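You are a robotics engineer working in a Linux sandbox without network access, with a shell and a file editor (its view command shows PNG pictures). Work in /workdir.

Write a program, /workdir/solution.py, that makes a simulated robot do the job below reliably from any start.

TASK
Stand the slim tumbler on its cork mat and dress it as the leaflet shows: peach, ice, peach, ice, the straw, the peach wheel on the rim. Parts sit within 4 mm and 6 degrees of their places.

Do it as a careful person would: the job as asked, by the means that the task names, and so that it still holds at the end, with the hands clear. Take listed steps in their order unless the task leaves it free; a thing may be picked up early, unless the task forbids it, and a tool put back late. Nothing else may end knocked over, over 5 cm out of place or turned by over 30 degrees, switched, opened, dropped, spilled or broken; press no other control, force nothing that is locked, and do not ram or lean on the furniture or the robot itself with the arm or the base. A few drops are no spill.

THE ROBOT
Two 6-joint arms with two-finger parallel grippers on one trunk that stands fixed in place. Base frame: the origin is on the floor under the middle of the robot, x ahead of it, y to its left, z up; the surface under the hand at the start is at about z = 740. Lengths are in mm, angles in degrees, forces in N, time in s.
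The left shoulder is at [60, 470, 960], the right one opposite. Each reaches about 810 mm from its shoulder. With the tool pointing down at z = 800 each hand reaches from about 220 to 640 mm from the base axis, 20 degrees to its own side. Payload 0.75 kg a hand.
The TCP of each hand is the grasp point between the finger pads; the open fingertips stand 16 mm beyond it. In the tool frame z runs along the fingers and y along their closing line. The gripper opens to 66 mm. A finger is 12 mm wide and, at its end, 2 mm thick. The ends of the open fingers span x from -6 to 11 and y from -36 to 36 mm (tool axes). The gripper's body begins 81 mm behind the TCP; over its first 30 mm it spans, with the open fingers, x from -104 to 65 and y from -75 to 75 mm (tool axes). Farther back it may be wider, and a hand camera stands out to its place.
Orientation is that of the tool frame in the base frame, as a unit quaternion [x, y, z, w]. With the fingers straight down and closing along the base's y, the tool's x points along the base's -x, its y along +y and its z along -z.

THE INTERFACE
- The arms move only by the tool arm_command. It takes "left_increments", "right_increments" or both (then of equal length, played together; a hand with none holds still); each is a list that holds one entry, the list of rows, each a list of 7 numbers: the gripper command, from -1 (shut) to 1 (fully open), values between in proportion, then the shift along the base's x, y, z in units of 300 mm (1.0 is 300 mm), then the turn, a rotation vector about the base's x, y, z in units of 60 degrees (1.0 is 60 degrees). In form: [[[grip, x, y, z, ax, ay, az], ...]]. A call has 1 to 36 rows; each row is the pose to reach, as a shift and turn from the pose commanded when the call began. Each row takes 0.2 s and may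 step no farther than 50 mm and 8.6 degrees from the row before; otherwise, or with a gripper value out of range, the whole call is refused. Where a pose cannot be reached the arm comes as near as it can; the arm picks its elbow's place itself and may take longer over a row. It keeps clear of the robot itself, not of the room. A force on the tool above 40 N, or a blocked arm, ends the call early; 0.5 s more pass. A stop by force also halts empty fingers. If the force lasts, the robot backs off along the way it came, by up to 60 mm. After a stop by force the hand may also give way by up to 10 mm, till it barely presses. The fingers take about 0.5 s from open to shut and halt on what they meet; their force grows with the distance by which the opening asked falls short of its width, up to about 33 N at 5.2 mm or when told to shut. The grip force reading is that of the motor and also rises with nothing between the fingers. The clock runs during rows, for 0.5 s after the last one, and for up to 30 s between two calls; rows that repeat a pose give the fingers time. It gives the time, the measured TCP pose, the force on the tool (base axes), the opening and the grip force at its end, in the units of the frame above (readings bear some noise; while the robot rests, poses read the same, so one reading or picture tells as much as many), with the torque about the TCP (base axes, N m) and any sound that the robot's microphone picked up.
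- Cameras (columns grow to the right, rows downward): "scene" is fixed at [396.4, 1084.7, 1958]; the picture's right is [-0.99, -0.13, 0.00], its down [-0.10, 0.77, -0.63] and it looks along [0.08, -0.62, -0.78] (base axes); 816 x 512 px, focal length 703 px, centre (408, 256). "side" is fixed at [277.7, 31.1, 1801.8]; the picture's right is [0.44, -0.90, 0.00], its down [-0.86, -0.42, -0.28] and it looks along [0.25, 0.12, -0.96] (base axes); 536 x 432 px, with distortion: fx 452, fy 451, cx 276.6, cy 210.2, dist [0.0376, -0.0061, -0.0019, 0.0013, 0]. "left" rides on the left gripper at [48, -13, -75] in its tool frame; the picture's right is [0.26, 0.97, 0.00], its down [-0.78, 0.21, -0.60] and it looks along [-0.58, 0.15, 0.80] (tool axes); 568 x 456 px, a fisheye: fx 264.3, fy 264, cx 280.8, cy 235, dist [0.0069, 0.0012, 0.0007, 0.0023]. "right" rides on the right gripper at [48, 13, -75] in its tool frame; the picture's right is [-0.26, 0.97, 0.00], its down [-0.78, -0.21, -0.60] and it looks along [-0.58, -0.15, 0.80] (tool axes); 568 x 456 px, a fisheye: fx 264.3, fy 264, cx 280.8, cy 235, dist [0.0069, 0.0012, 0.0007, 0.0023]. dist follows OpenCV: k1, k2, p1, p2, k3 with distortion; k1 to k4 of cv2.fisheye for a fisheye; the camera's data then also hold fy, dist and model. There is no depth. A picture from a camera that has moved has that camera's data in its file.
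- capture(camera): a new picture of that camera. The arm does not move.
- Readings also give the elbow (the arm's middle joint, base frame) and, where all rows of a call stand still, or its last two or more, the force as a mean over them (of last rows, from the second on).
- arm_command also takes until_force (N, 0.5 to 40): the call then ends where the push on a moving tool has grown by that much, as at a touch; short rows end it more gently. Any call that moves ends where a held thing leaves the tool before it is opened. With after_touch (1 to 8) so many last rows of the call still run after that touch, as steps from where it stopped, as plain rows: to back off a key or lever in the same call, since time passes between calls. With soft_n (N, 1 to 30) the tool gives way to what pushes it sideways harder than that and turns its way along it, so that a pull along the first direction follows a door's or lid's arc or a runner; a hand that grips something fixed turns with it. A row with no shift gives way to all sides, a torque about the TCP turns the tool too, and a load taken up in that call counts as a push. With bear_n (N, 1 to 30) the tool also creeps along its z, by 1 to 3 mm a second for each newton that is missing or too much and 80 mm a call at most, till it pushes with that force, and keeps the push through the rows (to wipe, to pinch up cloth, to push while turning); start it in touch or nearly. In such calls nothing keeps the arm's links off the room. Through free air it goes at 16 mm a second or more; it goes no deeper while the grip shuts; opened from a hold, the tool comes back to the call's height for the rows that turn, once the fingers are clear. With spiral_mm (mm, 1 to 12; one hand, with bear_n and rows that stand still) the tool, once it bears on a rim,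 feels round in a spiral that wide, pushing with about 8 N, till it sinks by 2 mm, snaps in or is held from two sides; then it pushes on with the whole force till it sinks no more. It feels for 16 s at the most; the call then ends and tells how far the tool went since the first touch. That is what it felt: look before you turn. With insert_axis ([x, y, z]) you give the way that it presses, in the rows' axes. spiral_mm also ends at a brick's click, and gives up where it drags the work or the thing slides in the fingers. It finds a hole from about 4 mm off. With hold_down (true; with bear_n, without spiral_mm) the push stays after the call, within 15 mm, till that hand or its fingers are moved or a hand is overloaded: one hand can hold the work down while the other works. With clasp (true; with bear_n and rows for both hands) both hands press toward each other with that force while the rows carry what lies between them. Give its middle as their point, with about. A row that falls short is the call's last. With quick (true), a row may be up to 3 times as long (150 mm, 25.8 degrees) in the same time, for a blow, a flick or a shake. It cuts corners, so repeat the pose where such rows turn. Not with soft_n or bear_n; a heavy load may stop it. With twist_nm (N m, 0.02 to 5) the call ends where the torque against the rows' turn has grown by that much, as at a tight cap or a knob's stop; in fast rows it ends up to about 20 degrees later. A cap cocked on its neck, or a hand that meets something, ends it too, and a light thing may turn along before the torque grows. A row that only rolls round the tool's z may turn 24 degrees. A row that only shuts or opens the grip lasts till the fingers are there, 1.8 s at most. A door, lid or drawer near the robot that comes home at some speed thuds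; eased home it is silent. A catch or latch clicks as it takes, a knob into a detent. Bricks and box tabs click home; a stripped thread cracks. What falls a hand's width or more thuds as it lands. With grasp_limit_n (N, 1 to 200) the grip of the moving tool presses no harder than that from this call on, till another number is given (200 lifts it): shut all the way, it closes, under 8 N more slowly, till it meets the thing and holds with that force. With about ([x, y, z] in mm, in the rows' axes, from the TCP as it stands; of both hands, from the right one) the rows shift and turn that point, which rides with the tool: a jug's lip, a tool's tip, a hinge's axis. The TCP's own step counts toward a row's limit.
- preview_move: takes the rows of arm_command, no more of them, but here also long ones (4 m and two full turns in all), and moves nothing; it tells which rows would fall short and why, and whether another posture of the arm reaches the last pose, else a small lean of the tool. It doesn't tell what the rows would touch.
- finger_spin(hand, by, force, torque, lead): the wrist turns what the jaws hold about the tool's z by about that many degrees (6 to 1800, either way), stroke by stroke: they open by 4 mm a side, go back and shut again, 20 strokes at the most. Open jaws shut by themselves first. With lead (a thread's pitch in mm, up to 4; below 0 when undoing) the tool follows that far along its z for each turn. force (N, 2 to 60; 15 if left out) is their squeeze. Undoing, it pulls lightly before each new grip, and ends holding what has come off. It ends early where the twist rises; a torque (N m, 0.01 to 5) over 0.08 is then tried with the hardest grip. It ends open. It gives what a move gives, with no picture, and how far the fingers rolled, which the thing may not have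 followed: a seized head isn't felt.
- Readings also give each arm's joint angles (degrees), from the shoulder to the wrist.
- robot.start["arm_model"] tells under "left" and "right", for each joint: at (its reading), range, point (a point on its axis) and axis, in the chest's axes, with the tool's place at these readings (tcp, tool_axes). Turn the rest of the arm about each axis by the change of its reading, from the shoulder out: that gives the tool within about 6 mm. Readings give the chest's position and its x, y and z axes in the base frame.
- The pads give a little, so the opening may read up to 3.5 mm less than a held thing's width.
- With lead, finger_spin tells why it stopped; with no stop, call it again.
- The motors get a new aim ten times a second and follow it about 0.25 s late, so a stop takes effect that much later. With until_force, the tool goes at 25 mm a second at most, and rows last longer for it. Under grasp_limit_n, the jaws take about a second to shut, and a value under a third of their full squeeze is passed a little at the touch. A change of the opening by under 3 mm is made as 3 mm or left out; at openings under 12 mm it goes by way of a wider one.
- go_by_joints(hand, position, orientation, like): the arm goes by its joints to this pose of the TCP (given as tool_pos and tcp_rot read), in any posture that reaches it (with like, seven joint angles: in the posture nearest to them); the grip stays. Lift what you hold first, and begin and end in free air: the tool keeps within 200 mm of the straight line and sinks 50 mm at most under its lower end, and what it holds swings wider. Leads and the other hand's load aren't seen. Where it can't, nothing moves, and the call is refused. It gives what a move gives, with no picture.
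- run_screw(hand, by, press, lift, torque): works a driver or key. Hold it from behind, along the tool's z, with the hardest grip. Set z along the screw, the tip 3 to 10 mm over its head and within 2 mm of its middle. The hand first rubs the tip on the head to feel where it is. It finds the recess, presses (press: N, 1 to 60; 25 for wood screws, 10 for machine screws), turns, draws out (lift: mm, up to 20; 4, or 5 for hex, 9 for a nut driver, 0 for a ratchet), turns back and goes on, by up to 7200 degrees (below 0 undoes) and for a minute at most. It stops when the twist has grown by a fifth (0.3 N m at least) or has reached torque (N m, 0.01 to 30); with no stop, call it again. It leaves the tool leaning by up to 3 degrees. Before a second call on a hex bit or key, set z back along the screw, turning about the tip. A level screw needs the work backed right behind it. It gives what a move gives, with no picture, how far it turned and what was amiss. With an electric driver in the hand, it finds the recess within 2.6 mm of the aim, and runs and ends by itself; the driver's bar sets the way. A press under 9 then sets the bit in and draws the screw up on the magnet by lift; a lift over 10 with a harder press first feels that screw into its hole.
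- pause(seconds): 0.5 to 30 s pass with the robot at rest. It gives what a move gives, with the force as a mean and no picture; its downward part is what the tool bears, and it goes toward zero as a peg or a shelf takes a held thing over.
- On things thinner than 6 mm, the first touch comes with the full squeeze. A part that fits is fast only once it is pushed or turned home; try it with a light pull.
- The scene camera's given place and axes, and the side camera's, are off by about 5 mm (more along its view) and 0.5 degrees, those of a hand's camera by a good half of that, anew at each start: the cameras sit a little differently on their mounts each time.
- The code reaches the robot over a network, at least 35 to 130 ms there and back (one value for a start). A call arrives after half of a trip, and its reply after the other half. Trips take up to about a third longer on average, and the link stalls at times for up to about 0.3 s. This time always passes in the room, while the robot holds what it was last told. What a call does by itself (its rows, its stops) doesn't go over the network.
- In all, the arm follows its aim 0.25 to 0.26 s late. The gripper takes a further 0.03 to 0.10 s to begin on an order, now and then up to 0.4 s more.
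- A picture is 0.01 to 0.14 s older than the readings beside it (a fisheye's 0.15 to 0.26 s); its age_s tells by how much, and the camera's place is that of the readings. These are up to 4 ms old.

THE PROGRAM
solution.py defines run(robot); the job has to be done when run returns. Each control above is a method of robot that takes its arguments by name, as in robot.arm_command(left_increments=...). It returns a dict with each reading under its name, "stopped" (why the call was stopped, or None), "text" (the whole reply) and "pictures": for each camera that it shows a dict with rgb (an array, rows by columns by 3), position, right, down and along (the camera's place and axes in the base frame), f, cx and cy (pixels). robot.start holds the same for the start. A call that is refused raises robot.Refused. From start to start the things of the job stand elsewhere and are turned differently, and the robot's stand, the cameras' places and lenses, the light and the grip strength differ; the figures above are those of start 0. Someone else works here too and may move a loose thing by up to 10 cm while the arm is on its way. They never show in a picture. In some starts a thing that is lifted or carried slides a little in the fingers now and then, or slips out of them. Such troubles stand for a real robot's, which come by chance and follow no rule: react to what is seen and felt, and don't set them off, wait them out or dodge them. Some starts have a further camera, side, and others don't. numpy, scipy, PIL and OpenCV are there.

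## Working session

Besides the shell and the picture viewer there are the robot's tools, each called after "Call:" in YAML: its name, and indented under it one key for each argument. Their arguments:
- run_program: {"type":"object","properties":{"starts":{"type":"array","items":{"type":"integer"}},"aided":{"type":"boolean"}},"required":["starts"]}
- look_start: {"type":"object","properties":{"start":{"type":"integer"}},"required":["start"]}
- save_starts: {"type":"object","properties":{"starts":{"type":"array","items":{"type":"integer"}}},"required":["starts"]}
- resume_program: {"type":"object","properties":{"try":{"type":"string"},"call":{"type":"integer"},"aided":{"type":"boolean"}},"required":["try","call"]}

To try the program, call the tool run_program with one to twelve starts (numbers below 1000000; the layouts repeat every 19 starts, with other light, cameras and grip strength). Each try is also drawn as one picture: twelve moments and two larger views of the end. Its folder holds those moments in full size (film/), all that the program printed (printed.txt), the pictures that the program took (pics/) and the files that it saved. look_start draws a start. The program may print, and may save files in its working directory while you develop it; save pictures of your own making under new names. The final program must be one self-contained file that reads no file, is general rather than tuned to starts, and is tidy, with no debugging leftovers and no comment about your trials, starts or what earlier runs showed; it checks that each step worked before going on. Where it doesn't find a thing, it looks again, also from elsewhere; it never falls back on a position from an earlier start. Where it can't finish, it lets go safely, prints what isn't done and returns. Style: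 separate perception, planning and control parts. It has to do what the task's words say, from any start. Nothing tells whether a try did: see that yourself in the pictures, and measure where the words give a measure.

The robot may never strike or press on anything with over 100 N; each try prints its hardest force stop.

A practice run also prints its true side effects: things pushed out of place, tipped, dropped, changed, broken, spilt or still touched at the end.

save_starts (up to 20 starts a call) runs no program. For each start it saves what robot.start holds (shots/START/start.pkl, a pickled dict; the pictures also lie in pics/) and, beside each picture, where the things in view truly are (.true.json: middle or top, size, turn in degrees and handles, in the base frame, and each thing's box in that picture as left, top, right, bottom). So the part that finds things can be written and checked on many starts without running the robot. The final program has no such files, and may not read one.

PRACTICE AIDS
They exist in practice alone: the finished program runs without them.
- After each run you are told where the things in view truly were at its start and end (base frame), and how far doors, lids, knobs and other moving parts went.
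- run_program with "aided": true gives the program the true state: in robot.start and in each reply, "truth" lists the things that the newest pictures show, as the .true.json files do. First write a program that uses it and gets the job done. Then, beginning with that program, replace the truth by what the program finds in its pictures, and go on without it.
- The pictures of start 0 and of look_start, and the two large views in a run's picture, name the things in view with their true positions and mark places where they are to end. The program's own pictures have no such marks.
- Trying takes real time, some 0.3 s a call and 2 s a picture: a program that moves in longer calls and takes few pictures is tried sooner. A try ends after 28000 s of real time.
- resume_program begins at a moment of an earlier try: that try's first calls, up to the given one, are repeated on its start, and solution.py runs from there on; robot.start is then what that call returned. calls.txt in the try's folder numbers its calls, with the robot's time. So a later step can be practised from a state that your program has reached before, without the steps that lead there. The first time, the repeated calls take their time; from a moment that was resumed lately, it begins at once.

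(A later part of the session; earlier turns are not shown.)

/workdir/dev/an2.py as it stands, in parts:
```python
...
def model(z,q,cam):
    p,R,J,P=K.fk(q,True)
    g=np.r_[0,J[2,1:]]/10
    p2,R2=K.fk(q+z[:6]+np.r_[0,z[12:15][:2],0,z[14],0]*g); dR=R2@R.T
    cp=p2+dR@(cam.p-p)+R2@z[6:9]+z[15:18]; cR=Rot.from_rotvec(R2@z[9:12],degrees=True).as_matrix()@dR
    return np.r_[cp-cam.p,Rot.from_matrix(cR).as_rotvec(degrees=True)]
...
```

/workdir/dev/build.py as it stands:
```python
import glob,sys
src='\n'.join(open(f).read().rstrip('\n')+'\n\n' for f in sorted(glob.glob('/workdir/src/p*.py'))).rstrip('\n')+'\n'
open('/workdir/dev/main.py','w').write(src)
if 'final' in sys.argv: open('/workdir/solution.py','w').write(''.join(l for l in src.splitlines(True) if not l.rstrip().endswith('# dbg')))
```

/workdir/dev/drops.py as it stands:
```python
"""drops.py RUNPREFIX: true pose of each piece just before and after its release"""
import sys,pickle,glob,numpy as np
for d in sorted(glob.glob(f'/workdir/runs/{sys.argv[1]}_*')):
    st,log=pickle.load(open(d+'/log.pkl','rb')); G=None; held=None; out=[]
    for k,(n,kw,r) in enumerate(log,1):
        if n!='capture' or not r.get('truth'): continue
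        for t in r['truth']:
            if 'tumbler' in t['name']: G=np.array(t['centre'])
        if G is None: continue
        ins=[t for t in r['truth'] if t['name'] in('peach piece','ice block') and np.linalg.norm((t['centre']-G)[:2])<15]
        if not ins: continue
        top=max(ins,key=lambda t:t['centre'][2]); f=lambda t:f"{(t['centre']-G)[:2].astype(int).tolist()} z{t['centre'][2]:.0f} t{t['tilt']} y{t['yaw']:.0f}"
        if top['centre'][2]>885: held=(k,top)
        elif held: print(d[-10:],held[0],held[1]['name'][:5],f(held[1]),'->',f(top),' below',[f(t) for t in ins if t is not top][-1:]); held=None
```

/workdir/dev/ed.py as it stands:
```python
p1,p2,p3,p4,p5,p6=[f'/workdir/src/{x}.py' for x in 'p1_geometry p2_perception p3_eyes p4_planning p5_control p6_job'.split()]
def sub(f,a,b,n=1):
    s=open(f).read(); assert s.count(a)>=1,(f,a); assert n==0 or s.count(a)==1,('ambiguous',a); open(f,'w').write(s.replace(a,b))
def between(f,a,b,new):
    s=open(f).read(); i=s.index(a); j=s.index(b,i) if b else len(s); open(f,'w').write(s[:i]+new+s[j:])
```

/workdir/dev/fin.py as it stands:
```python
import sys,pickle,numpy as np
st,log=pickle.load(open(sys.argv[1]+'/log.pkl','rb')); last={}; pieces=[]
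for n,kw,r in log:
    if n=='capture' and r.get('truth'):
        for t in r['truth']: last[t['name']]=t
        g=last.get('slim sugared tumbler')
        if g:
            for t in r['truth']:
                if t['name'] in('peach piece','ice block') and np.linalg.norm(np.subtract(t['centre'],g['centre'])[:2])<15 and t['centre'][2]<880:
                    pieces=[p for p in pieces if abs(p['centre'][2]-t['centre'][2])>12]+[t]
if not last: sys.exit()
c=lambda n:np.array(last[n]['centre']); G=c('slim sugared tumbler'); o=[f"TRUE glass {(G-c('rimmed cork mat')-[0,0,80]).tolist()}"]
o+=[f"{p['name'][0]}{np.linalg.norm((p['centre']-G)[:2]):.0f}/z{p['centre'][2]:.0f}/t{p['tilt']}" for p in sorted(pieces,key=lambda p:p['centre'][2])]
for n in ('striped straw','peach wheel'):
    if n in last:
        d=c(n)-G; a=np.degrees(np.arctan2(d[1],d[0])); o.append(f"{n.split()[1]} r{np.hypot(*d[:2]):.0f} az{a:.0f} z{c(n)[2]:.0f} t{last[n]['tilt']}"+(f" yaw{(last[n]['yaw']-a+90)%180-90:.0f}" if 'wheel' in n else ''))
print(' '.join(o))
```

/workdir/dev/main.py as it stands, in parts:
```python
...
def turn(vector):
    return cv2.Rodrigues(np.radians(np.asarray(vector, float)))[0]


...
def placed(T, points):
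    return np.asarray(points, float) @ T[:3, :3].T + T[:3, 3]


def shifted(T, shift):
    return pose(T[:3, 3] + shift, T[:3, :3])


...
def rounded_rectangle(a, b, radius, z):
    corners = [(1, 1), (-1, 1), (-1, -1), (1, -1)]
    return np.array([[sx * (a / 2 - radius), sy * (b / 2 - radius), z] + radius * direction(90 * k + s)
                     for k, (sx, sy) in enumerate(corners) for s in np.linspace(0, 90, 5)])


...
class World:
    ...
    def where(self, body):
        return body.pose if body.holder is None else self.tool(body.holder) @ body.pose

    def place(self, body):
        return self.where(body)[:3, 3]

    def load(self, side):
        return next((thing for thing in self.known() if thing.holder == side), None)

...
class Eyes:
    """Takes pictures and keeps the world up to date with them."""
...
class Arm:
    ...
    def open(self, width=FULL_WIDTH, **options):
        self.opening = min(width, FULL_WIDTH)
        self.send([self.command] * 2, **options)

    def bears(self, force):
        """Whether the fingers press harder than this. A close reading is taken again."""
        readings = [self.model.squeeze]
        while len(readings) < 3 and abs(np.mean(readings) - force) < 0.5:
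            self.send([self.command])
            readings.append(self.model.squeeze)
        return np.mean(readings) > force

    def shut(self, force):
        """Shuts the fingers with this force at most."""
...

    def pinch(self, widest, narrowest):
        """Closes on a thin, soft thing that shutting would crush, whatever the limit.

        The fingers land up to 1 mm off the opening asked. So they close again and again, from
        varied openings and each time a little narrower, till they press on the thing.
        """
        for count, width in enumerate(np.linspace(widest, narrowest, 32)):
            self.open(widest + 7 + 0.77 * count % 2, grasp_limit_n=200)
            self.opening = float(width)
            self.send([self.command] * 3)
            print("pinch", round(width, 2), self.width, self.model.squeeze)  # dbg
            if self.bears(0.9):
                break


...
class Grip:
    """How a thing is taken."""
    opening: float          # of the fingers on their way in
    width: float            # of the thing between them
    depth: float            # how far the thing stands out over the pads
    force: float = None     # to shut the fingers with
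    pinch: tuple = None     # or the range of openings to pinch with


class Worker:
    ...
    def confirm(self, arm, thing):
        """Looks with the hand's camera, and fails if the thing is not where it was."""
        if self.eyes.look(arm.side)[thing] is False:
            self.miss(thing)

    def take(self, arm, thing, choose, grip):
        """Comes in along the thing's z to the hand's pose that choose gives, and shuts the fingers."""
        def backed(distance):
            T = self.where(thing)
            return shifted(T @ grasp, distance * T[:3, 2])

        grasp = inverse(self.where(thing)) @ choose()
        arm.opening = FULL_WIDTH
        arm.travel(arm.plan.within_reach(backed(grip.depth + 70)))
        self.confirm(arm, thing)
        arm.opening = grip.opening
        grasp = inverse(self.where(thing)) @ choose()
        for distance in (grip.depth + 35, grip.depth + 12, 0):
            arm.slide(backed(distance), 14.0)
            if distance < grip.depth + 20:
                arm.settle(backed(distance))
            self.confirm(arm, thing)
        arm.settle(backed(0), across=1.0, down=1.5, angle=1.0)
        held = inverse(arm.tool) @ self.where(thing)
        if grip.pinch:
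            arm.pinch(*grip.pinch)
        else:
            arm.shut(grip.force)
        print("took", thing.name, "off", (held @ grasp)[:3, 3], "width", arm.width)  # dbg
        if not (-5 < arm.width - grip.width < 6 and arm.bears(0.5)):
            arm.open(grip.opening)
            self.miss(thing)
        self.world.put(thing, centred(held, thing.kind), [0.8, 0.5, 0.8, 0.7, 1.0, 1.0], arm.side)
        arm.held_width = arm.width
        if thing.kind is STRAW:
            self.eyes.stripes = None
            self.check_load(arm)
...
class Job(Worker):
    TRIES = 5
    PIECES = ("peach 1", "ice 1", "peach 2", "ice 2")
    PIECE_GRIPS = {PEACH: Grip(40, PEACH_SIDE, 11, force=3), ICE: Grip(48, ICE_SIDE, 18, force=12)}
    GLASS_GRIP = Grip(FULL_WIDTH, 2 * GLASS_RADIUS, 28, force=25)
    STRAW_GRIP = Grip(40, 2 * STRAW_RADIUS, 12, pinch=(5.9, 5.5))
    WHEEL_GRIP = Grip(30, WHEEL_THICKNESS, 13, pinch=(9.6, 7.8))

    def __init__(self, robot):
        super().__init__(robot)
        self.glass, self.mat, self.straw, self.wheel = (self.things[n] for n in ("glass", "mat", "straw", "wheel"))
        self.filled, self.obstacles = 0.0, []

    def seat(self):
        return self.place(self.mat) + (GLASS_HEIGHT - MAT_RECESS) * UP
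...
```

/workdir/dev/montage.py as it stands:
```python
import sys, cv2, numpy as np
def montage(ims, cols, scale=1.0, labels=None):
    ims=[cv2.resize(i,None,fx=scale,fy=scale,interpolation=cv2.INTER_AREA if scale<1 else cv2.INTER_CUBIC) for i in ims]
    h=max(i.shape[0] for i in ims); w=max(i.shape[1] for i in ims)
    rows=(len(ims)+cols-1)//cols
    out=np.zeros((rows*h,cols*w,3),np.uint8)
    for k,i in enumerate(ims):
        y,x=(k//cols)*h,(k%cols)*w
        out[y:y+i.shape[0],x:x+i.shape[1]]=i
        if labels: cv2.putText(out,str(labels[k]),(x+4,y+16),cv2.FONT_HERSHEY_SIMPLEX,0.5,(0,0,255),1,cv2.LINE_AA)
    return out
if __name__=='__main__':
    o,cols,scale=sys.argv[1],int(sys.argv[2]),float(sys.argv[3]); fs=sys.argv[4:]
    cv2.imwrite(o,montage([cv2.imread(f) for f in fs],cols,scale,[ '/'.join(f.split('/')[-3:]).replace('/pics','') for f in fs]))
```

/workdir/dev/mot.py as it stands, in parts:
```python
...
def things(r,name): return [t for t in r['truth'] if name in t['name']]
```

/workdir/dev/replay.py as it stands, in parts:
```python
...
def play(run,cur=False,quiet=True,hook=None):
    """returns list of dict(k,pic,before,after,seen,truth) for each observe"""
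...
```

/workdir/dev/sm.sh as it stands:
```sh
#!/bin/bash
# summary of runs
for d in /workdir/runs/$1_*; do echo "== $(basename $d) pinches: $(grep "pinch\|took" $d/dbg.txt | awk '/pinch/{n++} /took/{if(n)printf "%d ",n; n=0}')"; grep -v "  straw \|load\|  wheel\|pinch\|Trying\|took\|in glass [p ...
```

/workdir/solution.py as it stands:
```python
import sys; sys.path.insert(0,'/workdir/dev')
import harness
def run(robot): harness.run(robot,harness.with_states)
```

Call:
run_program:
  starts: [5,6,8,9]
  aided: true

```text
start 5: the program ran to its end; ended at 465 s after 374 calls; force stops 0; side effects: none; picture: runs/053_start5/film.png
truly, at the start (base frame, mm): rimmed cork mat middle [565.0, 268.0, 745.0], turned -121.0 degrees; slim sugared tumbler middle [495.0, 384.0, 820.0], turned -97.0 degrees; peach piece middle [399.0, 113.0, 764.0], turned -114.0 degrees; ice block middle [565.0, 588.0, 760.0], turned -127.0 degrees; peach piece middle [413.0, 47.0, 764.0], turned -134.0 degrees; ice block middle [523.0, 546.0, 760.0], turned -141.0 degrees; peach wheel middle [357.0, 13.0, 786.0], turned -126.0 degrees; striped straw middle [569.0, -178.0, 841.0], turned -77.0 degrees; garnish board middle [387.0, 54.0, 761.0], turned -126.0 degrees; wooden straw stand middle [566.0, -177.0, 765.0], turned -77.0 degrees; steel ice pan middle [546.0, 566.0, 746.0], turned -135.0 degrees
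truly, at the end (base frame, mm): rimmed cork mat middle [565.0, 268.0, 745.0], turned -121.0 degrees; slim sugared tumbler middle [566.0, 269.0, 825.0], turned -103.0 degrees; peach piece middle [560.0, 273.0, 832.0], turned -117.0 degrees; ice block middle [559.0, 270.0, 863.0], turned -106.0 degrees; peach piece middle [560.0, 268.0, 773.0], turned -77.0 degrees; ice block middle [568.0, 267.0, 803.0], turned 167.0 degrees; peach wheel middle [539.0, 270.0, 909.0], turned -3.0 degrees; striped straw middle [586.0, 261.0, 853.0], turned 14.0 degrees; steel ice pan middle [546.0, 566.0, 746.0], turned -135.0 degrees; peach cube middle [349.0, -549.0, 753.0], turned -105.0 degrees; cocktail cherry middle [396.0, -561.0, 753.0], turned -78.0 degrees; wooden straw stand middle [565.0, -176.0, 765.0], turned -77.0 degrees; square fruit dish middle [366.0, -579.0, 746.0], turned -105.0 degrees; peach cube middle [383.0, -609.0, 753.0], turned -87.0 degrees
[320] Trying again, as the straw does not show in the glass.
calls 374 pics 101 cpu 29

start 6: the program ran to its end; ended at 809 s after 623 calls; force stops 0; side effects: none; picture: runs/053_start6/film.png
truly, at the start (base frame, mm): rimmed cork mat middle [566.0, 216.0, 745.0], turned -112.0 degrees; slim sugared tumbler middle [550.0, 397.0, 820.0], turned -82.0 degrees; peach piece middle [459.0, 159.0, 764.0], turned -124.0 degrees; ice block middle [576.0, 610.0, 760.0], turned -63.0 degrees; peach piece middle [461.0, 92.0, 764.0], turned -144.0 degrees; ice block middle [594.0, 554.0, 760.0], turned -77.0 degrees; peach wheel middle [401.0, 68.0, 786.0], turned -136.0 degrees; striped straw middle [375.0, -70.0, 841.0], turned -136.0 degrees; wooden straw stand middle [375.0, -67.0, 765.0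], turned -136.0 degrees; garnish board middle [437.0, 103.0, 761.0], turned -136.0 degrees; steel ice pan middle [586.0, 584.0, 746.0], turned -71.0 degrees
truly, at the end (base frame, mm): rimmed cork mat middle [566.0, 216.0, 745.0], turned -112.0 degrees; slim sugared tumbler middle [567.0, 215.0, 825.0], turned -99.0 degrees; peach piece middle [573.0, 212.0, 830.0], turned -129.0 degrees; ice block middle [566.0, 223.0, 802.0], turned -77.0 degrees; peach piece middle [568.0, 210.0, 773.0], turned 164.0 degrees; ice block middle [561.0, 219.0, 862.0], turned -128.0 degrees; peach wheel middle [566.0, 242.0, 909.0], turned -84.0 degrees; striped straw middle [556.0, 195.0, 854.0], turned -66.0 degrees; peach cube middle [349.0, -549.0, 753.0], turned -105.0 degrees; steel ice pan middle [586.0, 584.0, 746.0], turned -71.0 degrees; cocktail cherry middle [396.0, -561.0, 753.0], turned -78.0 degrees; wooden straw stand middle [373.0, -67.0, 765.0], turned -135.0 degrees; square fruit dish middle [366.0, -579.0, 746.0], turned -105.0 degrees; peach cube middle [383.0, -609.0, 753.0], turned -87.0 degrees
[436] Trying again, as the wheel is not where it was.
[522] Trying again, as the wheel is not where it was.
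calls 623 pics 112 cpu 32

start 8: the program ran to its end; ended at 552 s after 456 calls; force stops 0; side effects: none; picture: runs/053_start8/film.png
truly, at the start (base frame, mm): rimmed cork mat middle [598.0, 261.0, 745.0], turned -119.0 degrees; slim sugared tumbler middle [560.0, 421.0, 820.0], turned -118.0 degrees; peach piece middle [488.0, 102.0, 764.0], turned -122.0 degrees; ice block middle [691.0, 567.0, 760.0], turned -117.0 degrees; peach piece middle [492.0, 35.0, 764.0], turned -142.0 degrees; ice block middle [657.0, 519.0, 760.0], turned -131.0 degrees; peach wheel middle [432.0, 10.0, 786.0], turned -134.0 degrees; striped straw middle [484.0, -100.0, 841.0], turned -116.0 degrees; wooden straw stand middle [482.0, -97.0, 765.0], turned -116.0 degrees; garnish board middle [467.0, 46.0, 761.0], turned -134.0 degrees
truly, at the end (base frame, mm): rimmed cork mat middle [598.0, 261.0, 745.0], turned -119.0 degrees; slim sugared tumbler middle [598.0, 260.0, 825.0], turned -134.0 degrees; peach piece middle [596.0, 253.0, 834.0], turned -122.0 degrees; ice block middle [599.0, 267.0, 803.0], turned -130.0 degrees; peach piece middle [594.0, 253.0, 773.0], turned 161.0 degrees; ice block middle [591.0, 261.0, 865.0], turned -110.0 degrees; peach wheel middle [571.0, 267.0, 909.0], turned -15.0 degrees; striped straw middle [619.0, 254.0, 854.0], turned -21.0 degrees; peach cube middle [349.0, -549.0, 753.0], turned -105.0 degrees; cocktail cherry middle [396.0, -561.0, 753.0], turned -78.0 degrees; wooden straw stand middle [483.0, -97.0, 765.0], turned -116.0 degrees; square fruit dish middle [366.0, -579.0, 746.0], turned -105.0 degrees; peach cube middle [383.0, -609.0, 753.0], turned -87.0 degrees; steel ice pan middle [677.0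, 543.0, 746.0], turned -125.0 degrees
calls 456 pics 99 cpu 29

start 9: the program ran to its end; ended at 643 s after 502 calls; force stops 0; side effects: none; picture: runs/053_start9/film.png
truly, at the start (base frame, mm): rimmed cork mat middle [556.0, 233.0, 745.0], turned -69.0 degrees; slim sugared tumbler middle [545.0, 398.0, 820.0], turned -106.0 degrees; peach piece middle [396.0, 159.0, 764.0], turned -88.0 degrees; ice block middle [692.0, 526.0, 760.0], turned -137.0 degrees; peach piece middle [438.0, 106.0, 764.0], turned -108.0 degrees; ice block middle [643.0, 493.0, 760.0], turned -151.0 degrees; peach wheel middle [403.0, 51.0, 786.0], turned -100.0 degrees; striped straw middle [595.0, -93.0, 841.0], turned -82.0 degrees; garnish board middle [412.0, 101.0, 761.0], turned -100.0 degrees; wooden straw stand middle [593.0, -92.0, 765.0], turned -82.0 degrees; steel ice pan middle [670.0, 508.0, 746.0], turned -145.0 degrees
truly, at the end (base frame, mm): rimmed cork mat middle [556.0, 233.0, 745.0], turned -69.0 degrees; slim sugared tumbler middle [555.0, 233.0, 825.0], turned -123.0 degrees; peach piece middle [562.0, 229.0, 833.0], turned -26.0 degrees; ice block middle [549.0, 235.0, 864.0], turned 149.0 degrees; peach piece middle [550.0, 230.0, 773.0], turned 23.0 degrees; ice block middle [549.0, 236.0, 804.0], turned 160.0 degrees; peach wheel middle [403.0, 51.0, 786.0], turned -100.0 degrees; striped straw middle [556.0, 253.0, 853.0], turned 13.0 degrees; garnish board middle [412.0, 101.0, 761.0], turned -100.0 degrees; peach cube middle [349.0, -549.0, 753.0], turned -105.0 degrees; cocktail cherry middle [396.0, -561.0, 753.0], turned -78.0 degrees; square fruit dish middle [366.0, -579.0, 746.0], turned -105.0 degrees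; peach cube middle [383.0, -609.0, 753.0], turned -87.0 degrees; leaflet middle [863.0, 175.0, 873.0], turned -111.0 degrees; steel ice pan middle [670.0, 508.0, 746.0], turned -145.0 degrees; wooden straw stand middle [592.0, -92.0, 765.0], turned -82.0 degrees
[408] Trying again, as the straw is not where it was.
[412] Trying again, as the straw is not where it was.
[416] Trying again, as the straw is not where it was.
[498] Trying again, as the straw is not where it was.
[502] Trying again, as the straw is not where it was.
[502] Not done: the straw upright, the wheel
calls 502 pics 119 cpu 43
```

```bash
cd /workdir; ./dev/sm.sh 053; python dev/drops.py 053 | cut -c1-85
```

```text
== 053_start5 pinches: 5 1 1 
[39] glass offset [ 0.8 1.7 -1. ] tilt 0.1;[320] straw in glass 0.06 2.2 [ 21.5 -1.1 -51.1];[322] straw in glass 0.09 2.2 [ 21.5 -1.1 -51.1];[372] wheel 177.513566003332 357.513566003332 [ 0.1 -0. -1.6] [-0. -1. -0.];
TRUE glass [1.0, 1.0, 0.0] p6/z773/t0 i3/z803/t87 p7/z832/t10 i7/z863/t14 straw r22 az-22 z853 t6 wheel r27 az178 z909 t0 yaw-1
== 053_start6 pinches: 11 3 32 32 25 
[38] glass offset [ 0.6 0.2 -0.5] tilt 0.1;[347] straw in glass 0.08 0.9 [ -9.3 -21. -51. ];[621] wheel 95.60542358857741 275.6054235885774 [ 2.6 -1.6 -1.9] [-1. -0.1 -0. ];
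TRUE glass [1.0, -1.0, 0.0] p5/z773/t91 i8/z802/t99 p7/z830/t10 i7/z862/t16 straw r23 az-119 z854 t0 wheel r27 az92 z909 t0 yaw4
== 053_start8 pinches: 10 5 21 
[44] glass offset [-1.2 0.1 -0.8] tilt 0.1;[358] straw in glass 0.16 0.3 [ 22.2 -6.1 -51. ];[454] wheel 165.3984525456786 345.3984525456786 [-0.4 -0.3 0.3] [-0.2 -1. -0. ];
TRUE glass [0.0, -1.0, 0.0] p8/z773/t0 i7/z803/t98 p7/z834/t6 i7/z865/t13 straw r22 az-16 z854 t0 wheel r28 az165 z909 t0 yaw-0
== 053_start9 pinches: 8 2 11 1 7 
[47] glass offset [ 0.8 -0.1 -0.8] tilt 0.2;[240] gone stand 0.9;[240] gone wheel 0.45;[360] straw in glass 0.21 5.9 [ 2. 21.8 -51.5];[406] straw in glass 0.21 5.9 [ -0.3 21.9 -51.5];[410] straw in glass 0.2 5.3 [ -0.8 22.1 -51.4];[414] straw in glass 0.22 5.9 [ -0.3 21.9 -51.5];[418] straw in glass 0.2 5.9 [ -0.3 21.9 -51.5];[447] straw in glass 0.2 6.4 [ 0.2 21.6 -51.6];[496] straw in glass 0.24 8.1 [ 1. 20.7 -52. ];[500] straw in glass 0.24 8.1 [ 1. 20.7 -52. ];[502] Not done: the straw upright, the wheel;
TRUE glass [-1.0, 0.0, 0.0] p6/z773/t0 i7/z804/t7 p8/z833/t7 i6/z864/t19 straw r20 az87 z853 t8 wheel r237 az-130 z786 t0 yaw30
053_start5 77 peach [-3, 1] z917 t3 y-22 -> [-6, -1] z773 t0 y-76  below []
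053_start5 118 ice b [-3, 1] z918 t1 y154 -> [1, -1] z803 t87 y169  below ['[-6, -1] 
053_start5 158 peach [-1, 0] z918 t2 y-112 -> [-4, 5] z831 t10 y-116  below ['[6, -1]
053_start5 195 ice b [-2, 1] z919 t6 y-107 -> [-7, 1] z862 t14 y-106  below ['[7, -1]
053_start6 70 peach [-2, 2] z917 t2 y153 -> [4, 2] z773 t91 y162  below []
053_start6 117 ice b [-4, 3] z917 t8 y-113 -> [3, 4] z802 t99 y-73  below ['[1, -5] z
053_start6 164 peach [-1, 2] z917 t1 y-117 -> [2, -5] z830 t16 y-114  below ['[1, -5]
053_start6 209 ice b [-1, 1] z919 t8 y-113 -> [-6, 4] z862 t15 y-128  below ['[1, -5]
053_start8 77 peach [-1, 2] z917 t4 y160 -> [-2, -6] z773 t0 y159  below []
053_start8 118 ice b [2, -1] z921 t4 y156 -> [0, 7] z803 t107 y-116  below ['[-4, -7]
053_start8 165 peach [0, 1] z917 t2 y-111 -> [-4, -5] z834 t9 y-110  below ['[-3, -7]
053_start8 212 ice b [-3, 1] z918 t8 y-107 -> [-7, 1] z865 t12 y-110  below ['[-4, -7
053_start9 87 peach [0, -1] z916 t1 y-25 -> [-4, -4] z773 t0 y22  below []
053_start9 140 ice b [-2, -1] z917 t2 y150 -> [-1, 0] z804 t7 y159  below ['[-5, -3] 
053_start9 186 peach [0, 0] z915 t0 y-25 -> [6, -4] z833 t12 y-28  below ['[-6, 4] z8
053_start9 228 ice b [-2, 0] z915 t2 y150 -> [-5, 4] z864 t21 y145  below ['[-6, 3] z
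```

```bash
cd /workdir; python - <<'F'
import pickle,cv2,numpy as np,sys
sys.path.insert(0,'dev')
from montage import montage
ims=[];lab=[]
for s,ks in ((5,(320,)),(6,(347,)),(8,(358,)),(9,(360,406,447,496,502))):
    st,log=pickle.load(open(f'runs/053_start{s}/log.pkl','rb'))
    for j,k in enumerate(ks):
        im=log[k-1][2]['pictures']['left']['rgb'][...,::-1]
        x0,y0,n=(250,0,210) if k!=502 else (170,0,260)
        ims.append(cv2.resize(im[y0:y0+n,x0:x0+n],(420,420),interpolation=cv2.INTER_CUBIC)); lab.append(f'{s}/{k}')
cv2.imwrite('tmp/a.png',montage(ims,4,1,lab))
F
grep "pinch\|took wheel" runs/053_start6/dbg.txt | tail -92 | awk '/pinch/{printf "%s=%s/%s ",$3,$4,$5} /took/{print; }'; grep "pinch" runs/053_start8/dbg.txt | tail -21 | awk '{printf "%s=%s/%s ",$3,$4,$5}'
```

```text
9.6=10.0/0.2 9.54=10.0/0.0 9.48=10.1/0.1 9.43=10.1/0.2 9.37=10.1/0.1 9.31=10.1/0.0 9.25=10.1/0.0 9.19=8.2/0.0 9.14=8.4/0.0 9.08=8.7/0.1 9.02=9.5/0.0 8.96=9.0/0.0 8.9=8.0/0.0 8.85=8.0/0.0 8.79=8.0/0.2 8.73=8.1/0.0 8.67=8.2/0.0 8.61=8.4/0.2 8.55=8.7/0.1 8.5=9.5/0.0 8.44=9.0/0.0 8.38=8.0/0.1 8.32=8.0/0.2 8.26=7.9/0.7 8.21=7.9/0.2 8.15=7.9/0.6 8.09=7.9/0.2 8.03=7.9/0.1 7.97=8.0/0.0 7.92=7.9/0.2 7.86=7.9/0.0 7.8=7.9/0.1 [433] took wheel off [-0.3  0.2 -0.1] width 7.9
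9.6=9.9/0.1 9.54=9.7/0.0 9.48=9.5/0.0 9.43=9.0/0.2 9.37=9.9/0.0 9.31=9.9/0.1 9.25=9.7/0.0 9.19=9.3/0.1 9.14=8.9/0.1 9.08=9.8/0.0 9.02=9.6/0.0 8.96=9.2/0.1 8.9=8.2/0.2 8.85=8.6/0.1 8.79=9.2/0.1 8.73=8.5/0.0 8.67=9.0/0.1 8.61=8.0/0.0 8.55=8.1/0.0 8.5=8.1/0.2 8.44=8.2/0.1 8.38=8.6/0.0 8.32=9.2/0.0 8.26=8.4/0.0 8.21=8.8/0.0 8.15=7.9/0.9 8.09=7.9/0.4 8.03=7.9/0.0 7.97=7.9/0.1 7.92=7.9/0.5 7.86=7.9/0.0 7.8=7.9/0.4 [519] took wheel off [ 0.2 -0.5 -0.8] width 7.9
9.6=9.9/0.1 9.54=9.7/0.0 9.48=9.3/0.1 9.43=8.9/0.1 9.37=9.8/0.0 9.31=9.5/0.0 9.25=9.1/0.1 9.19=10.1/0.0 9.14=8.1/0.0 9.08=8.2/0.0 9.02=8.6/0.1 8.96=9.2/0.0 8.9=8.4/0.0 8.85=8.8/0.0 8.79=9.5/0.0 8.73=9.1/0.0 8.67=8.1/0.1 8.61=8.2/0.0 8.55=8.5/0.1 8.5=9.0/0.1 8.44=8.1/0.0 8.38=8.2/0.0 8.32=8.4/0.1 8.26=8.7/0.1 8.21=7.8/0.9 [593] took wheel off [1.  0.4 0.6] width 7.8
9.6=9.9/0.8 9.54=9.9/0.5 9.48=9.0/0.0 9.43=9.6/0.0 9.37=9.3/0.0 9.31=8.6/0.5 9.25=9.3/0.0 9.19=8.6/0.7 9.14=9.0/0.1 9.08=8.3/0.6 9.02=9.0/0.1 8.96=9.6/0.0 8.9=9.3/0.0 8.85=8.6/0.2 8.79=9.3/0.1 8.73=8.6/0.1 8.67=9.3/0.1 8.61=8.6/0.2 8.55=9.3/0.1 8.5=9.0/0.1 8.44=8.3/1.2 
```

View /workdir/tmp/a.png

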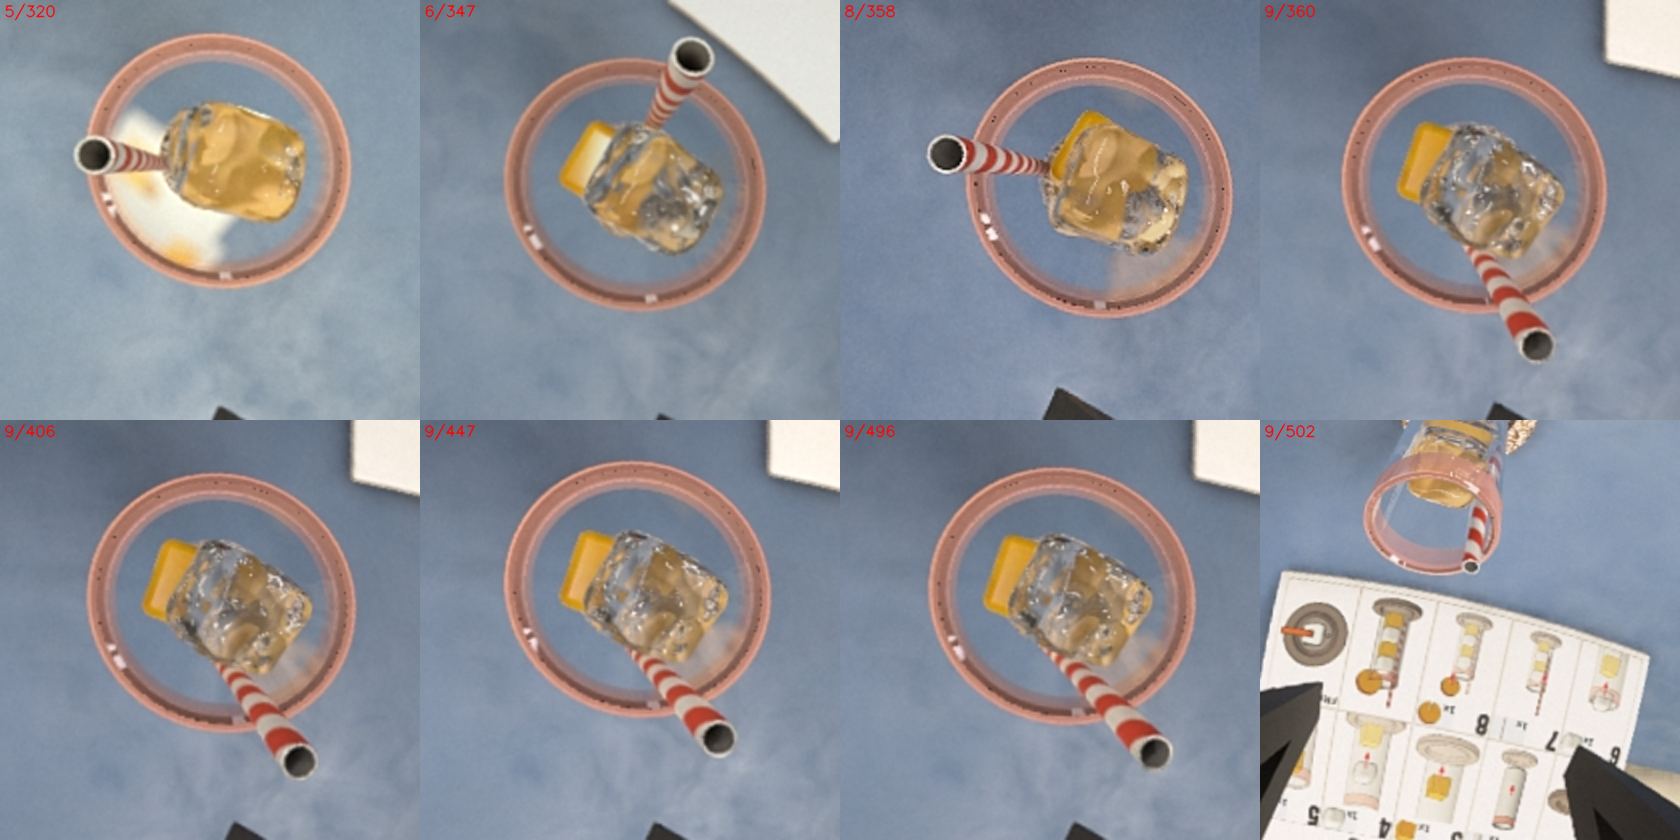

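```bash
cd /workdir; python - <<'F'
import pickle
st,log=pickle.load(open('runs/053_start6/log.pkl','rb')); t=0; o=[]
for k,(n,kw,r) in enumerate(log,1):
    if n!='arm_command': continue
    if 365<=k<=420:
        rows=kw['left_increments'][0]; o.append(f"{(rows[0][0]+1)*33:.2f}={r['left_grip_width']}({r['t']-t-0.5-0.2*len(rows):.1f})")
    t=r['t']
print(*o)
st,log=pickle.load(open('runs/044_start4/log.pkl','rb')) if __import__('os').path.exists('runs/044_start4/log.pkl') else (None,None)
F
ls runs/044_start4; cat runs/044_start4/solution.py; head -c 1500 runs/044_start4/jaw.txt
```

```text
30.00=30.0(0.4) 30.00=30.0(0.1) 16.60=17.1(0.3) 9.60=10.0(0.1) 17.37=17.1(0.1) 9.54=10.0(0.1) 18.14=18.0(0.1) 9.48=10.1(0.6) 16.91=17.1(0.3) 9.43=10.1(0.3) 17.68=18.1(0.3) 9.37=10.1(0.3) 18.45=18.1(0.3) 9.31=10.1(0.3) 17.22=17.1(0.3) 9.25=10.1(0.4) 17.99=18.1(0.3) 9.19=8.2(0.2) 16.76=17.2(0.4) 9.14=8.4(0.3) 17.53=17.4(0.1) 9.08=8.7(0.3) 18.30=18.7(0.3) 9.02=9.5(0.3) 17.07=17.5(0.1) 8.96=9.0(0.1) 17.84=18.0(0.3) 8.90=8.0(0.3) 16.61=17.1(0.7) 8.85=8.0(0.3) 17.38=17.1(0.8) 8.79=8.0(0.1) 18.15=18.0(0.9) 8.73=8.1(0.5) 16.92=17.1(0.7) 8.67=8.2(0.3) 17.69=18.1(0.4) 8.61=8.4(0.3) 18.46=18.4(0.7) 8.55=8.7(0.3) 17.23=16.7(0.5) 8.50=9.5(0.3) 18.00=18.5(0.7) 8.44=9.0(0.4) 16.77=17.1(0.5) 8.38=8.0(0.1) 17.54=18.0(0.1) 8.32=8.0(0.1) 18.31=18.0(0.9) 8.26=7.9(0.3) 8.26=7.9(0.1) 8.26=7.9(0.1) 17.08=16.9(0.7) 8.21=7.9(0.3) 17.85=17.9(0.4) 8.15=7.9(0.3)
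D.pkl
calls.txt
film
film.png
pics
printed.txt
solution.py
import sys,pickle; sys.path.insert(0,'/workdir/dev')
from thick import *
def run(robot):
    g=G(robot); rng=np.random.default_rng(0); D=[]; s=1
    for k in range(300):
        g(rng.uniform(9,15),2); w0=g.rep['right_grip_width']; ask=rng.uniform(4.6,5.8); t0=g.t
        if k%2:
            s=-s; r=robot.arm_command(right_increments=[[[ask/33-1,0,0,s*3/300,0,0,0]]]); a=r['right_grip_width']; e=r['t']-t0-0.7; g.t=r['t']
            g(ask,1); D.append((1,w0,ask,a,g.rep['right_grip_width'],e))
        else:
            g(ask,1); D.append((0,w0,ask,g.rep['right_grip_width'],0,g.t-t0-0.7))
    pickle.dump(D,open('D.pkl','wb'))head: cannot open 'runs/044_start4/jaw.txt' for reading: No such file or directory
```

```bash
cd /workdir; python - <<'F'
import pickle,numpy as np
D=np.array(pickle.load(open('runs/044_start4/D.pkl','rb')))
w0,ask,a=D[:,1],D[:,2],D[:,3]
e=(a-2*w0+1)%2-1
for lo,hi in ((8,10),(10,11),(11,12),(12,13),(13,14),(14,16)):
    s=(w0>=lo)&(w0<hi); print(lo,hi,s.sum(),np.quantile(e[s],[0,.1,.5,.9,1]).round(2),'err vs ask',np.quantile((a-ask)[s],[0,1]).round(2))
print(sorted(set(a)))
st,log=pickle.load(open('runs/053_start8/log.pkl','rb')); t=0; o=[]
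for k,(n,kw,r) in enumerate(log,1):
    if n!='arm_command': continue
    if 378<=k<=428 and 'left_increments' in kw:
        rows=kw['left_increments'][0]; o.append(f"{(rows[0][0]+1)*33:.2f}={r['left_grip_width']}/{r['left_finger_force']}({r['t']-t-0.5-0.2*len(rows):.1f})")
    t=r['t']
print(*o)
F
```

```text
8 10 35 [-0.9  -0.4  -0.2   0.44  0.9 ] err vs ask [-1.14  0.93]
10 11 45 [-0.9 -0.4  0.   0.2  0.9] err vs ask [-0.93  1.  ]
11 12 40 [-0.3 -0.3  0.   0.3  0.3] err vs ask [-0.89  0.89]
12 13 58 [-0.2 -0.2  0.1  0.3  0.4] err vs ask [-0.97  1.09]
13 14 65 [-0.4 -0.3  0.   0.2  0.3] err vs ask [-1.03  1.03]
14 16 57 [-0.4 -0.2  0.   0.2  0.3] err vs ask [-1.04  1.07]
[np.float64(3.8), np.float64(4.1), np.float64(4.3), np.float64(4.6), np.float64(4.8), np.float64(5.0), np.float64(5.3), np.float64(5.5), np.float64(5.8), np.float64(6.0), np.float64(6.2), np.float64(6.5), np.float64(6.7)]
9.54=9.9/0.5(4.8) 9.54=9.9/0.6(0.1) 9.54=9.9/0.1(0.1) 18.14=17.9/0.1(0.2) 9.48=9.0/0.0(1.0) 16.91=16.6/0.0(0.3) 9.43=9.6/0.0(0.4) 17.68=17.6/0.1(0.1) 9.37=9.3/0.0(0.2) 18.45=18.2/0.0(0.1) 9.31=8.6/0.5(0.5) 9.31=8.6/0.0(-0.0) 17.22=17.6/0.0(0.1) 9.25=9.3/0.0(0.2) 17.99=18.2/0.2(0.3) 9.19=8.6/0.7(0.3) 9.19=8.6/0.3(-0.0) 9.19=8.6/0.5(0.1) 16.76=16.6/0.0(0.2) 9.14=9.0/0.1(0.1) 17.53=17.0/0.1(0.3) 9.08=8.3/0.6(-0.0) 9.08=8.3/0.9(0.1) 9.08=8.3/0.5(-0.0) 18.30=18.2/0.2(0.3) 9.02=9.0/0.1(0.3) 17.07=16.6/0.0(-0.0) 8.96=9.6/0.0(0.3) 17.84=17.6/0.0(0.2) 8.90=9.3/0.0(0.3) 16.61=16.3/0.2(0.4) 8.85=8.6/0.2(0.1) 17.38=17.6/0.0(0.3) 8.79=9.3/0.1(0.2) 18.15=18.2/0.1(0.3) 8.73=8.6/0.1(0.2) 16.92=16.6/0.0(0.1) 8.67=9.3/0.1(0.2) 17.69=17.3/0.0(0.1) 8.61=8.6/0.2(0.3) 18.46=18.6/0.1(0.2) 8.55=9.3/0.1(0.3) 17.23=17.3/0.0(0.2) 8.50=9.0/0.1(0.1) 18.00=17.9/0.0(0.3) 8.44=8.3/1.2(0.2) 8.44=8.3/2.0(0.1) 8.44=8.3/1.6(0.0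) 8.44=8.3/2.1(0.4)
```

```bash
cd /workdir; cat > solution.py <<'F'
import numpy as np
def run(robot):
    def go(ws,d=0,**k):
        r=robot.arm_command(left_increments=[[[w/33-1,0,0,d*(-1)**i/300*(i<len(ws)-1 or len(ws)<2),0,0,0] for i,w in enumerate(ws)]],**k); return r['left_grip_width']
    go([15,15])
    for ws,d in (([30,15,15],0),([30,15,15],.05),([30,15,15],.5),([24,15,15],.5),([30,15],.5),([66,15,15],.5)):
        print(ws,d,[go(ws,d) for _ in range(12)])
F
```

```text
(no output)
```

Call:
run_program:
  starts: [6]
  aided: true

```text
start 6: the program ran to its end; ended at 130 s after 73 calls; force stops 0; side effects: none; picture: runs/054_start6/film.png
truly, at the start (base frame, mm): rimmed cork mat middle [566.0, 216.0, 745.0], turned -112.0 degrees; slim sugared tumbler middle [550.0, 397.0, 820.0], turned -82.0 degrees; peach piece middle [459.0, 159.0, 764.0], turned -124.0 degrees; ice block middle [576.0, 610.0, 760.0], turned -63.0 degrees; peach piece middle [461.0, 92.0, 764.0], turned -144.0 degrees; ice block middle [594.0, 554.0, 760.0], turned -77.0 degrees; peach wheel middle [401.0, 68.0, 786.0], turned -136.0 degrees; striped straw middle [375.0, -70.0, 841.0], turned -136.0 degrees; wooden straw stand middle [375.0, -67.0, 765.0], turned -136.0 degrees; garnish board middle [437.0, 103.0, 761.0], turned -136.0 degrees; steel ice pan middle [586.0, 584.0, 746.0], turned -71.0 degrees
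truly, at the end (base frame, mm): rimmed cork mat middle [566.0, 216.0, 745.0], turned -112.0 degrees; slim sugared tumbler middle [550.0, 397.0, 820.0], turned -82.0 degrees; peach piece middle [459.0, 159.0, 764.0], turned -124.0 degrees; ice block middle [576.0, 610.0, 760.0], turned -63.0 degrees; peach piece middle [461.0, 92.0, 764.0], turned -144.0 degrees; ice block middle [594.0, 554.0, 760.0], turned -77.0 degrees; peach wheel middle [401.0, 68.0, 786.0], turned -136.0 degrees; striped straw middle [375.0, -70.0, 841.0], turned -136.0 degrees; wooden straw stand middle [375.0, -67.0, 765.0], turned -136.0 degrees; garnish board middle [437.0, 103.0, 761.0], turned -136.0 degrees; steel ice pan middle [586.0, 584.0, 746.0], turned -71.0 degrees
[30, 15, 15] 0 [15.0, 15.0, 15.0, 15.0, 15.0, 14.7, 14.7, 14.7, 14.7, 14.7, 14.7, 15.3]
[30, 15, 15] 0.05 [15.3, 15.3, 15.3, 15.3, 15.3, 15.3, 15.3, 15.3, 15.2, 15.2, 15.2, 15.2]
[30, 15, 15] 0.5 [15.2, 15.2, 15.2, 15.2, 15.2, 15.2, 15.2, 15.2, 15.0, 15.0, 15.0, 15.0]
[24, 15, 15] 0.5 [15.0, 15.0, 15.0, 15.0, 15.0, 15.0, 15.0, 15.0, 15.0, 15.0, 15.3, 14.7]
[30, 15] 0.5 [14.7, 14.7, 14.7, 14.7, 14.7, 14.7, 14.7, 15.3, 14.8, 14.8, 14.8, 14.8]
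[66, 15, 15] 0.5 [14.7, 14.7, 14.6, 14.8, 14.7, 14.8, 15.4, 14.8, 15.4, 15.3, 15.3, 15.0]
```

```bash
cd /workdir; cat > /tmp/e.py <<'F'
import sys; sys.path.insert(0,'/workdir/dev')
from ed import *
between(p5,'    def pinch(self',None,'''    def prime(self):
        """Readies the empty fingers for a pinch.

        Under 10 mm they move in steps of 2 mm. They land as far over an even width as twice the
        fraction of their opening, so they close on nothing till that is well short of the next one.
        """
        for _ in range(30):
            self.open(16, grasp_limit_n=200)
            print("prime", self.width)  # dbg
            if 0.45 < self.width % 1 < 0.82:
                break
            self.open(8)

    def pinch(self, width):
        """Closes on a thin, soft thing that shutting would crush, by asking for no less than its width."""
        for _ in range(14):
            self.open(16)
            self.open(width)
            print("pinch", round(width, 2), self.width, self.model.squeeze)  # dbg
            if self.bears(0.9):
                break
            width = min(width, self.width + 0.2)
''')
sub(p6,'''    force: float = None     # to shut the fingers with
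    pinch: tuple = None     # or the range of openings to pinch with
''','''    force: float = None     # to shut the fingers with; none for a pinch
''')
sub(p6,'''        if grip.pinch:
            arm.pinch(*grip.pinch)
        else:
            arm.shut(grip.force)
''','''        if grip.force:
            arm.shut(grip.force)
        else:
            arm.pinch(grip.width - 0.15)
''')
sub(p6,'''        self.confirm(arm, thing)
        arm.opening = grip.opening
''','''        self.confirm(arm, thing)
        if not grip.force:
            arm.prime()
        arm.opening = grip.opening
''')
sub(p6,", pinch=(5.9, 5.5)",""); sub(p6,", pinch=(9.6, 7.8)","")
F
python /tmp/e.py; python dev/build.py; cat > dev/topview.py <<'F'
"""topview.py run... : true pieces from above, with the straw's estimated line at each measurement"""
from replay import *
import cv2
from montage import montage
ims=[]
for run in sys.argv[1:]:
    est=[]
    def hook(m,r):
        o=m.Eyes.spot_straw_in_glass
        def f(e,s,*a):
            v=o(e,s,*a)
            if v: est.append(m.shifted(s.pose,-e.world.place(e.world.things['glass'])))
            return v
        m.Eyes.spot_straw_in_glass=f
        rel=m.Job.release_straw
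        def g(j): est.append(('held',m.shifted(j.where(j.straw),-j.place(j.glass)))); rel(j)
        m.Job.release_straw=g
    m,S,log=play(run,hook=hook); P={}
    for n,kw,r in log:
        for t in (r.get('truth') or []) if n=='capture' else []:
            if 'tumbler' in t['name']: G=np.array(t['centre'])
            if 'straw' in t['name'] and 'stand' not in t['name']: ST=t
            if t['name'] in('peach piece','ice block') and 'G' in dir() and np.linalg.norm((t['centre']-G)[:2])<15 and t['centre'][2]<880: P[round((t['centre'][2]-773)/30)]=t
    im=np.full((520,520,3),255,np.uint8); px=lambda p:(int(260-p[1]*9),int(260-p[0]*9))
    cv2.circle(im,(260,260),26*9,(0,0,0),1); cols=[(0,140,255),(255,150,0),(0,60,200),(160,0,0)]
    for k,t in sorted(P.items()):
        ice='ice' in t['name']; R=m.rounded_rectangle(*(2*[33 if ice else 27.5]),6 if ice else 2.2,0)@m.turn(t['yaw']*m.UP).T+(t['centre']-G)
        cv2.polylines(im,[np.array([px(p) for p in R])],True,cols[k],1+k//2,cv2.LINE_AA); cv2.putText(im,f"{k} t{t['tilt']}",(5,440+20*k),0,.5,cols[k])
    for i,T in enumerate(est):
        held=isinstance(T,tuple); T=T[1] if held else T; c=(0,160,0) if held else (200,0,200)
        a,b=m.placed(T,[[0,0,-95],[0,0,51]]); cv2.arrowedLine(im,px(a),px(b),c,1,cv2.LINE_AA,tipLength=.05); cv2.circle(im,px(a),27,c,1,cv2.LINE_AA); cv2.putText(im,str(i),px(a),0,.5,c)
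    cv2.circle(im,px(ST['centre']-G),4,(0,0,0),-1); cv2.putText(im,f"{run} t{ST['tilt']}",(5,20),0,.6,(0,0,0)); ims.append(im)
cv2.imwrite('/workdir/tmp/a.png',montage(ims,min(3,len(ims))))
F
cd dev; python topview.py 53/9 53/5 53/6 53/8
```

```text
(no output)
```

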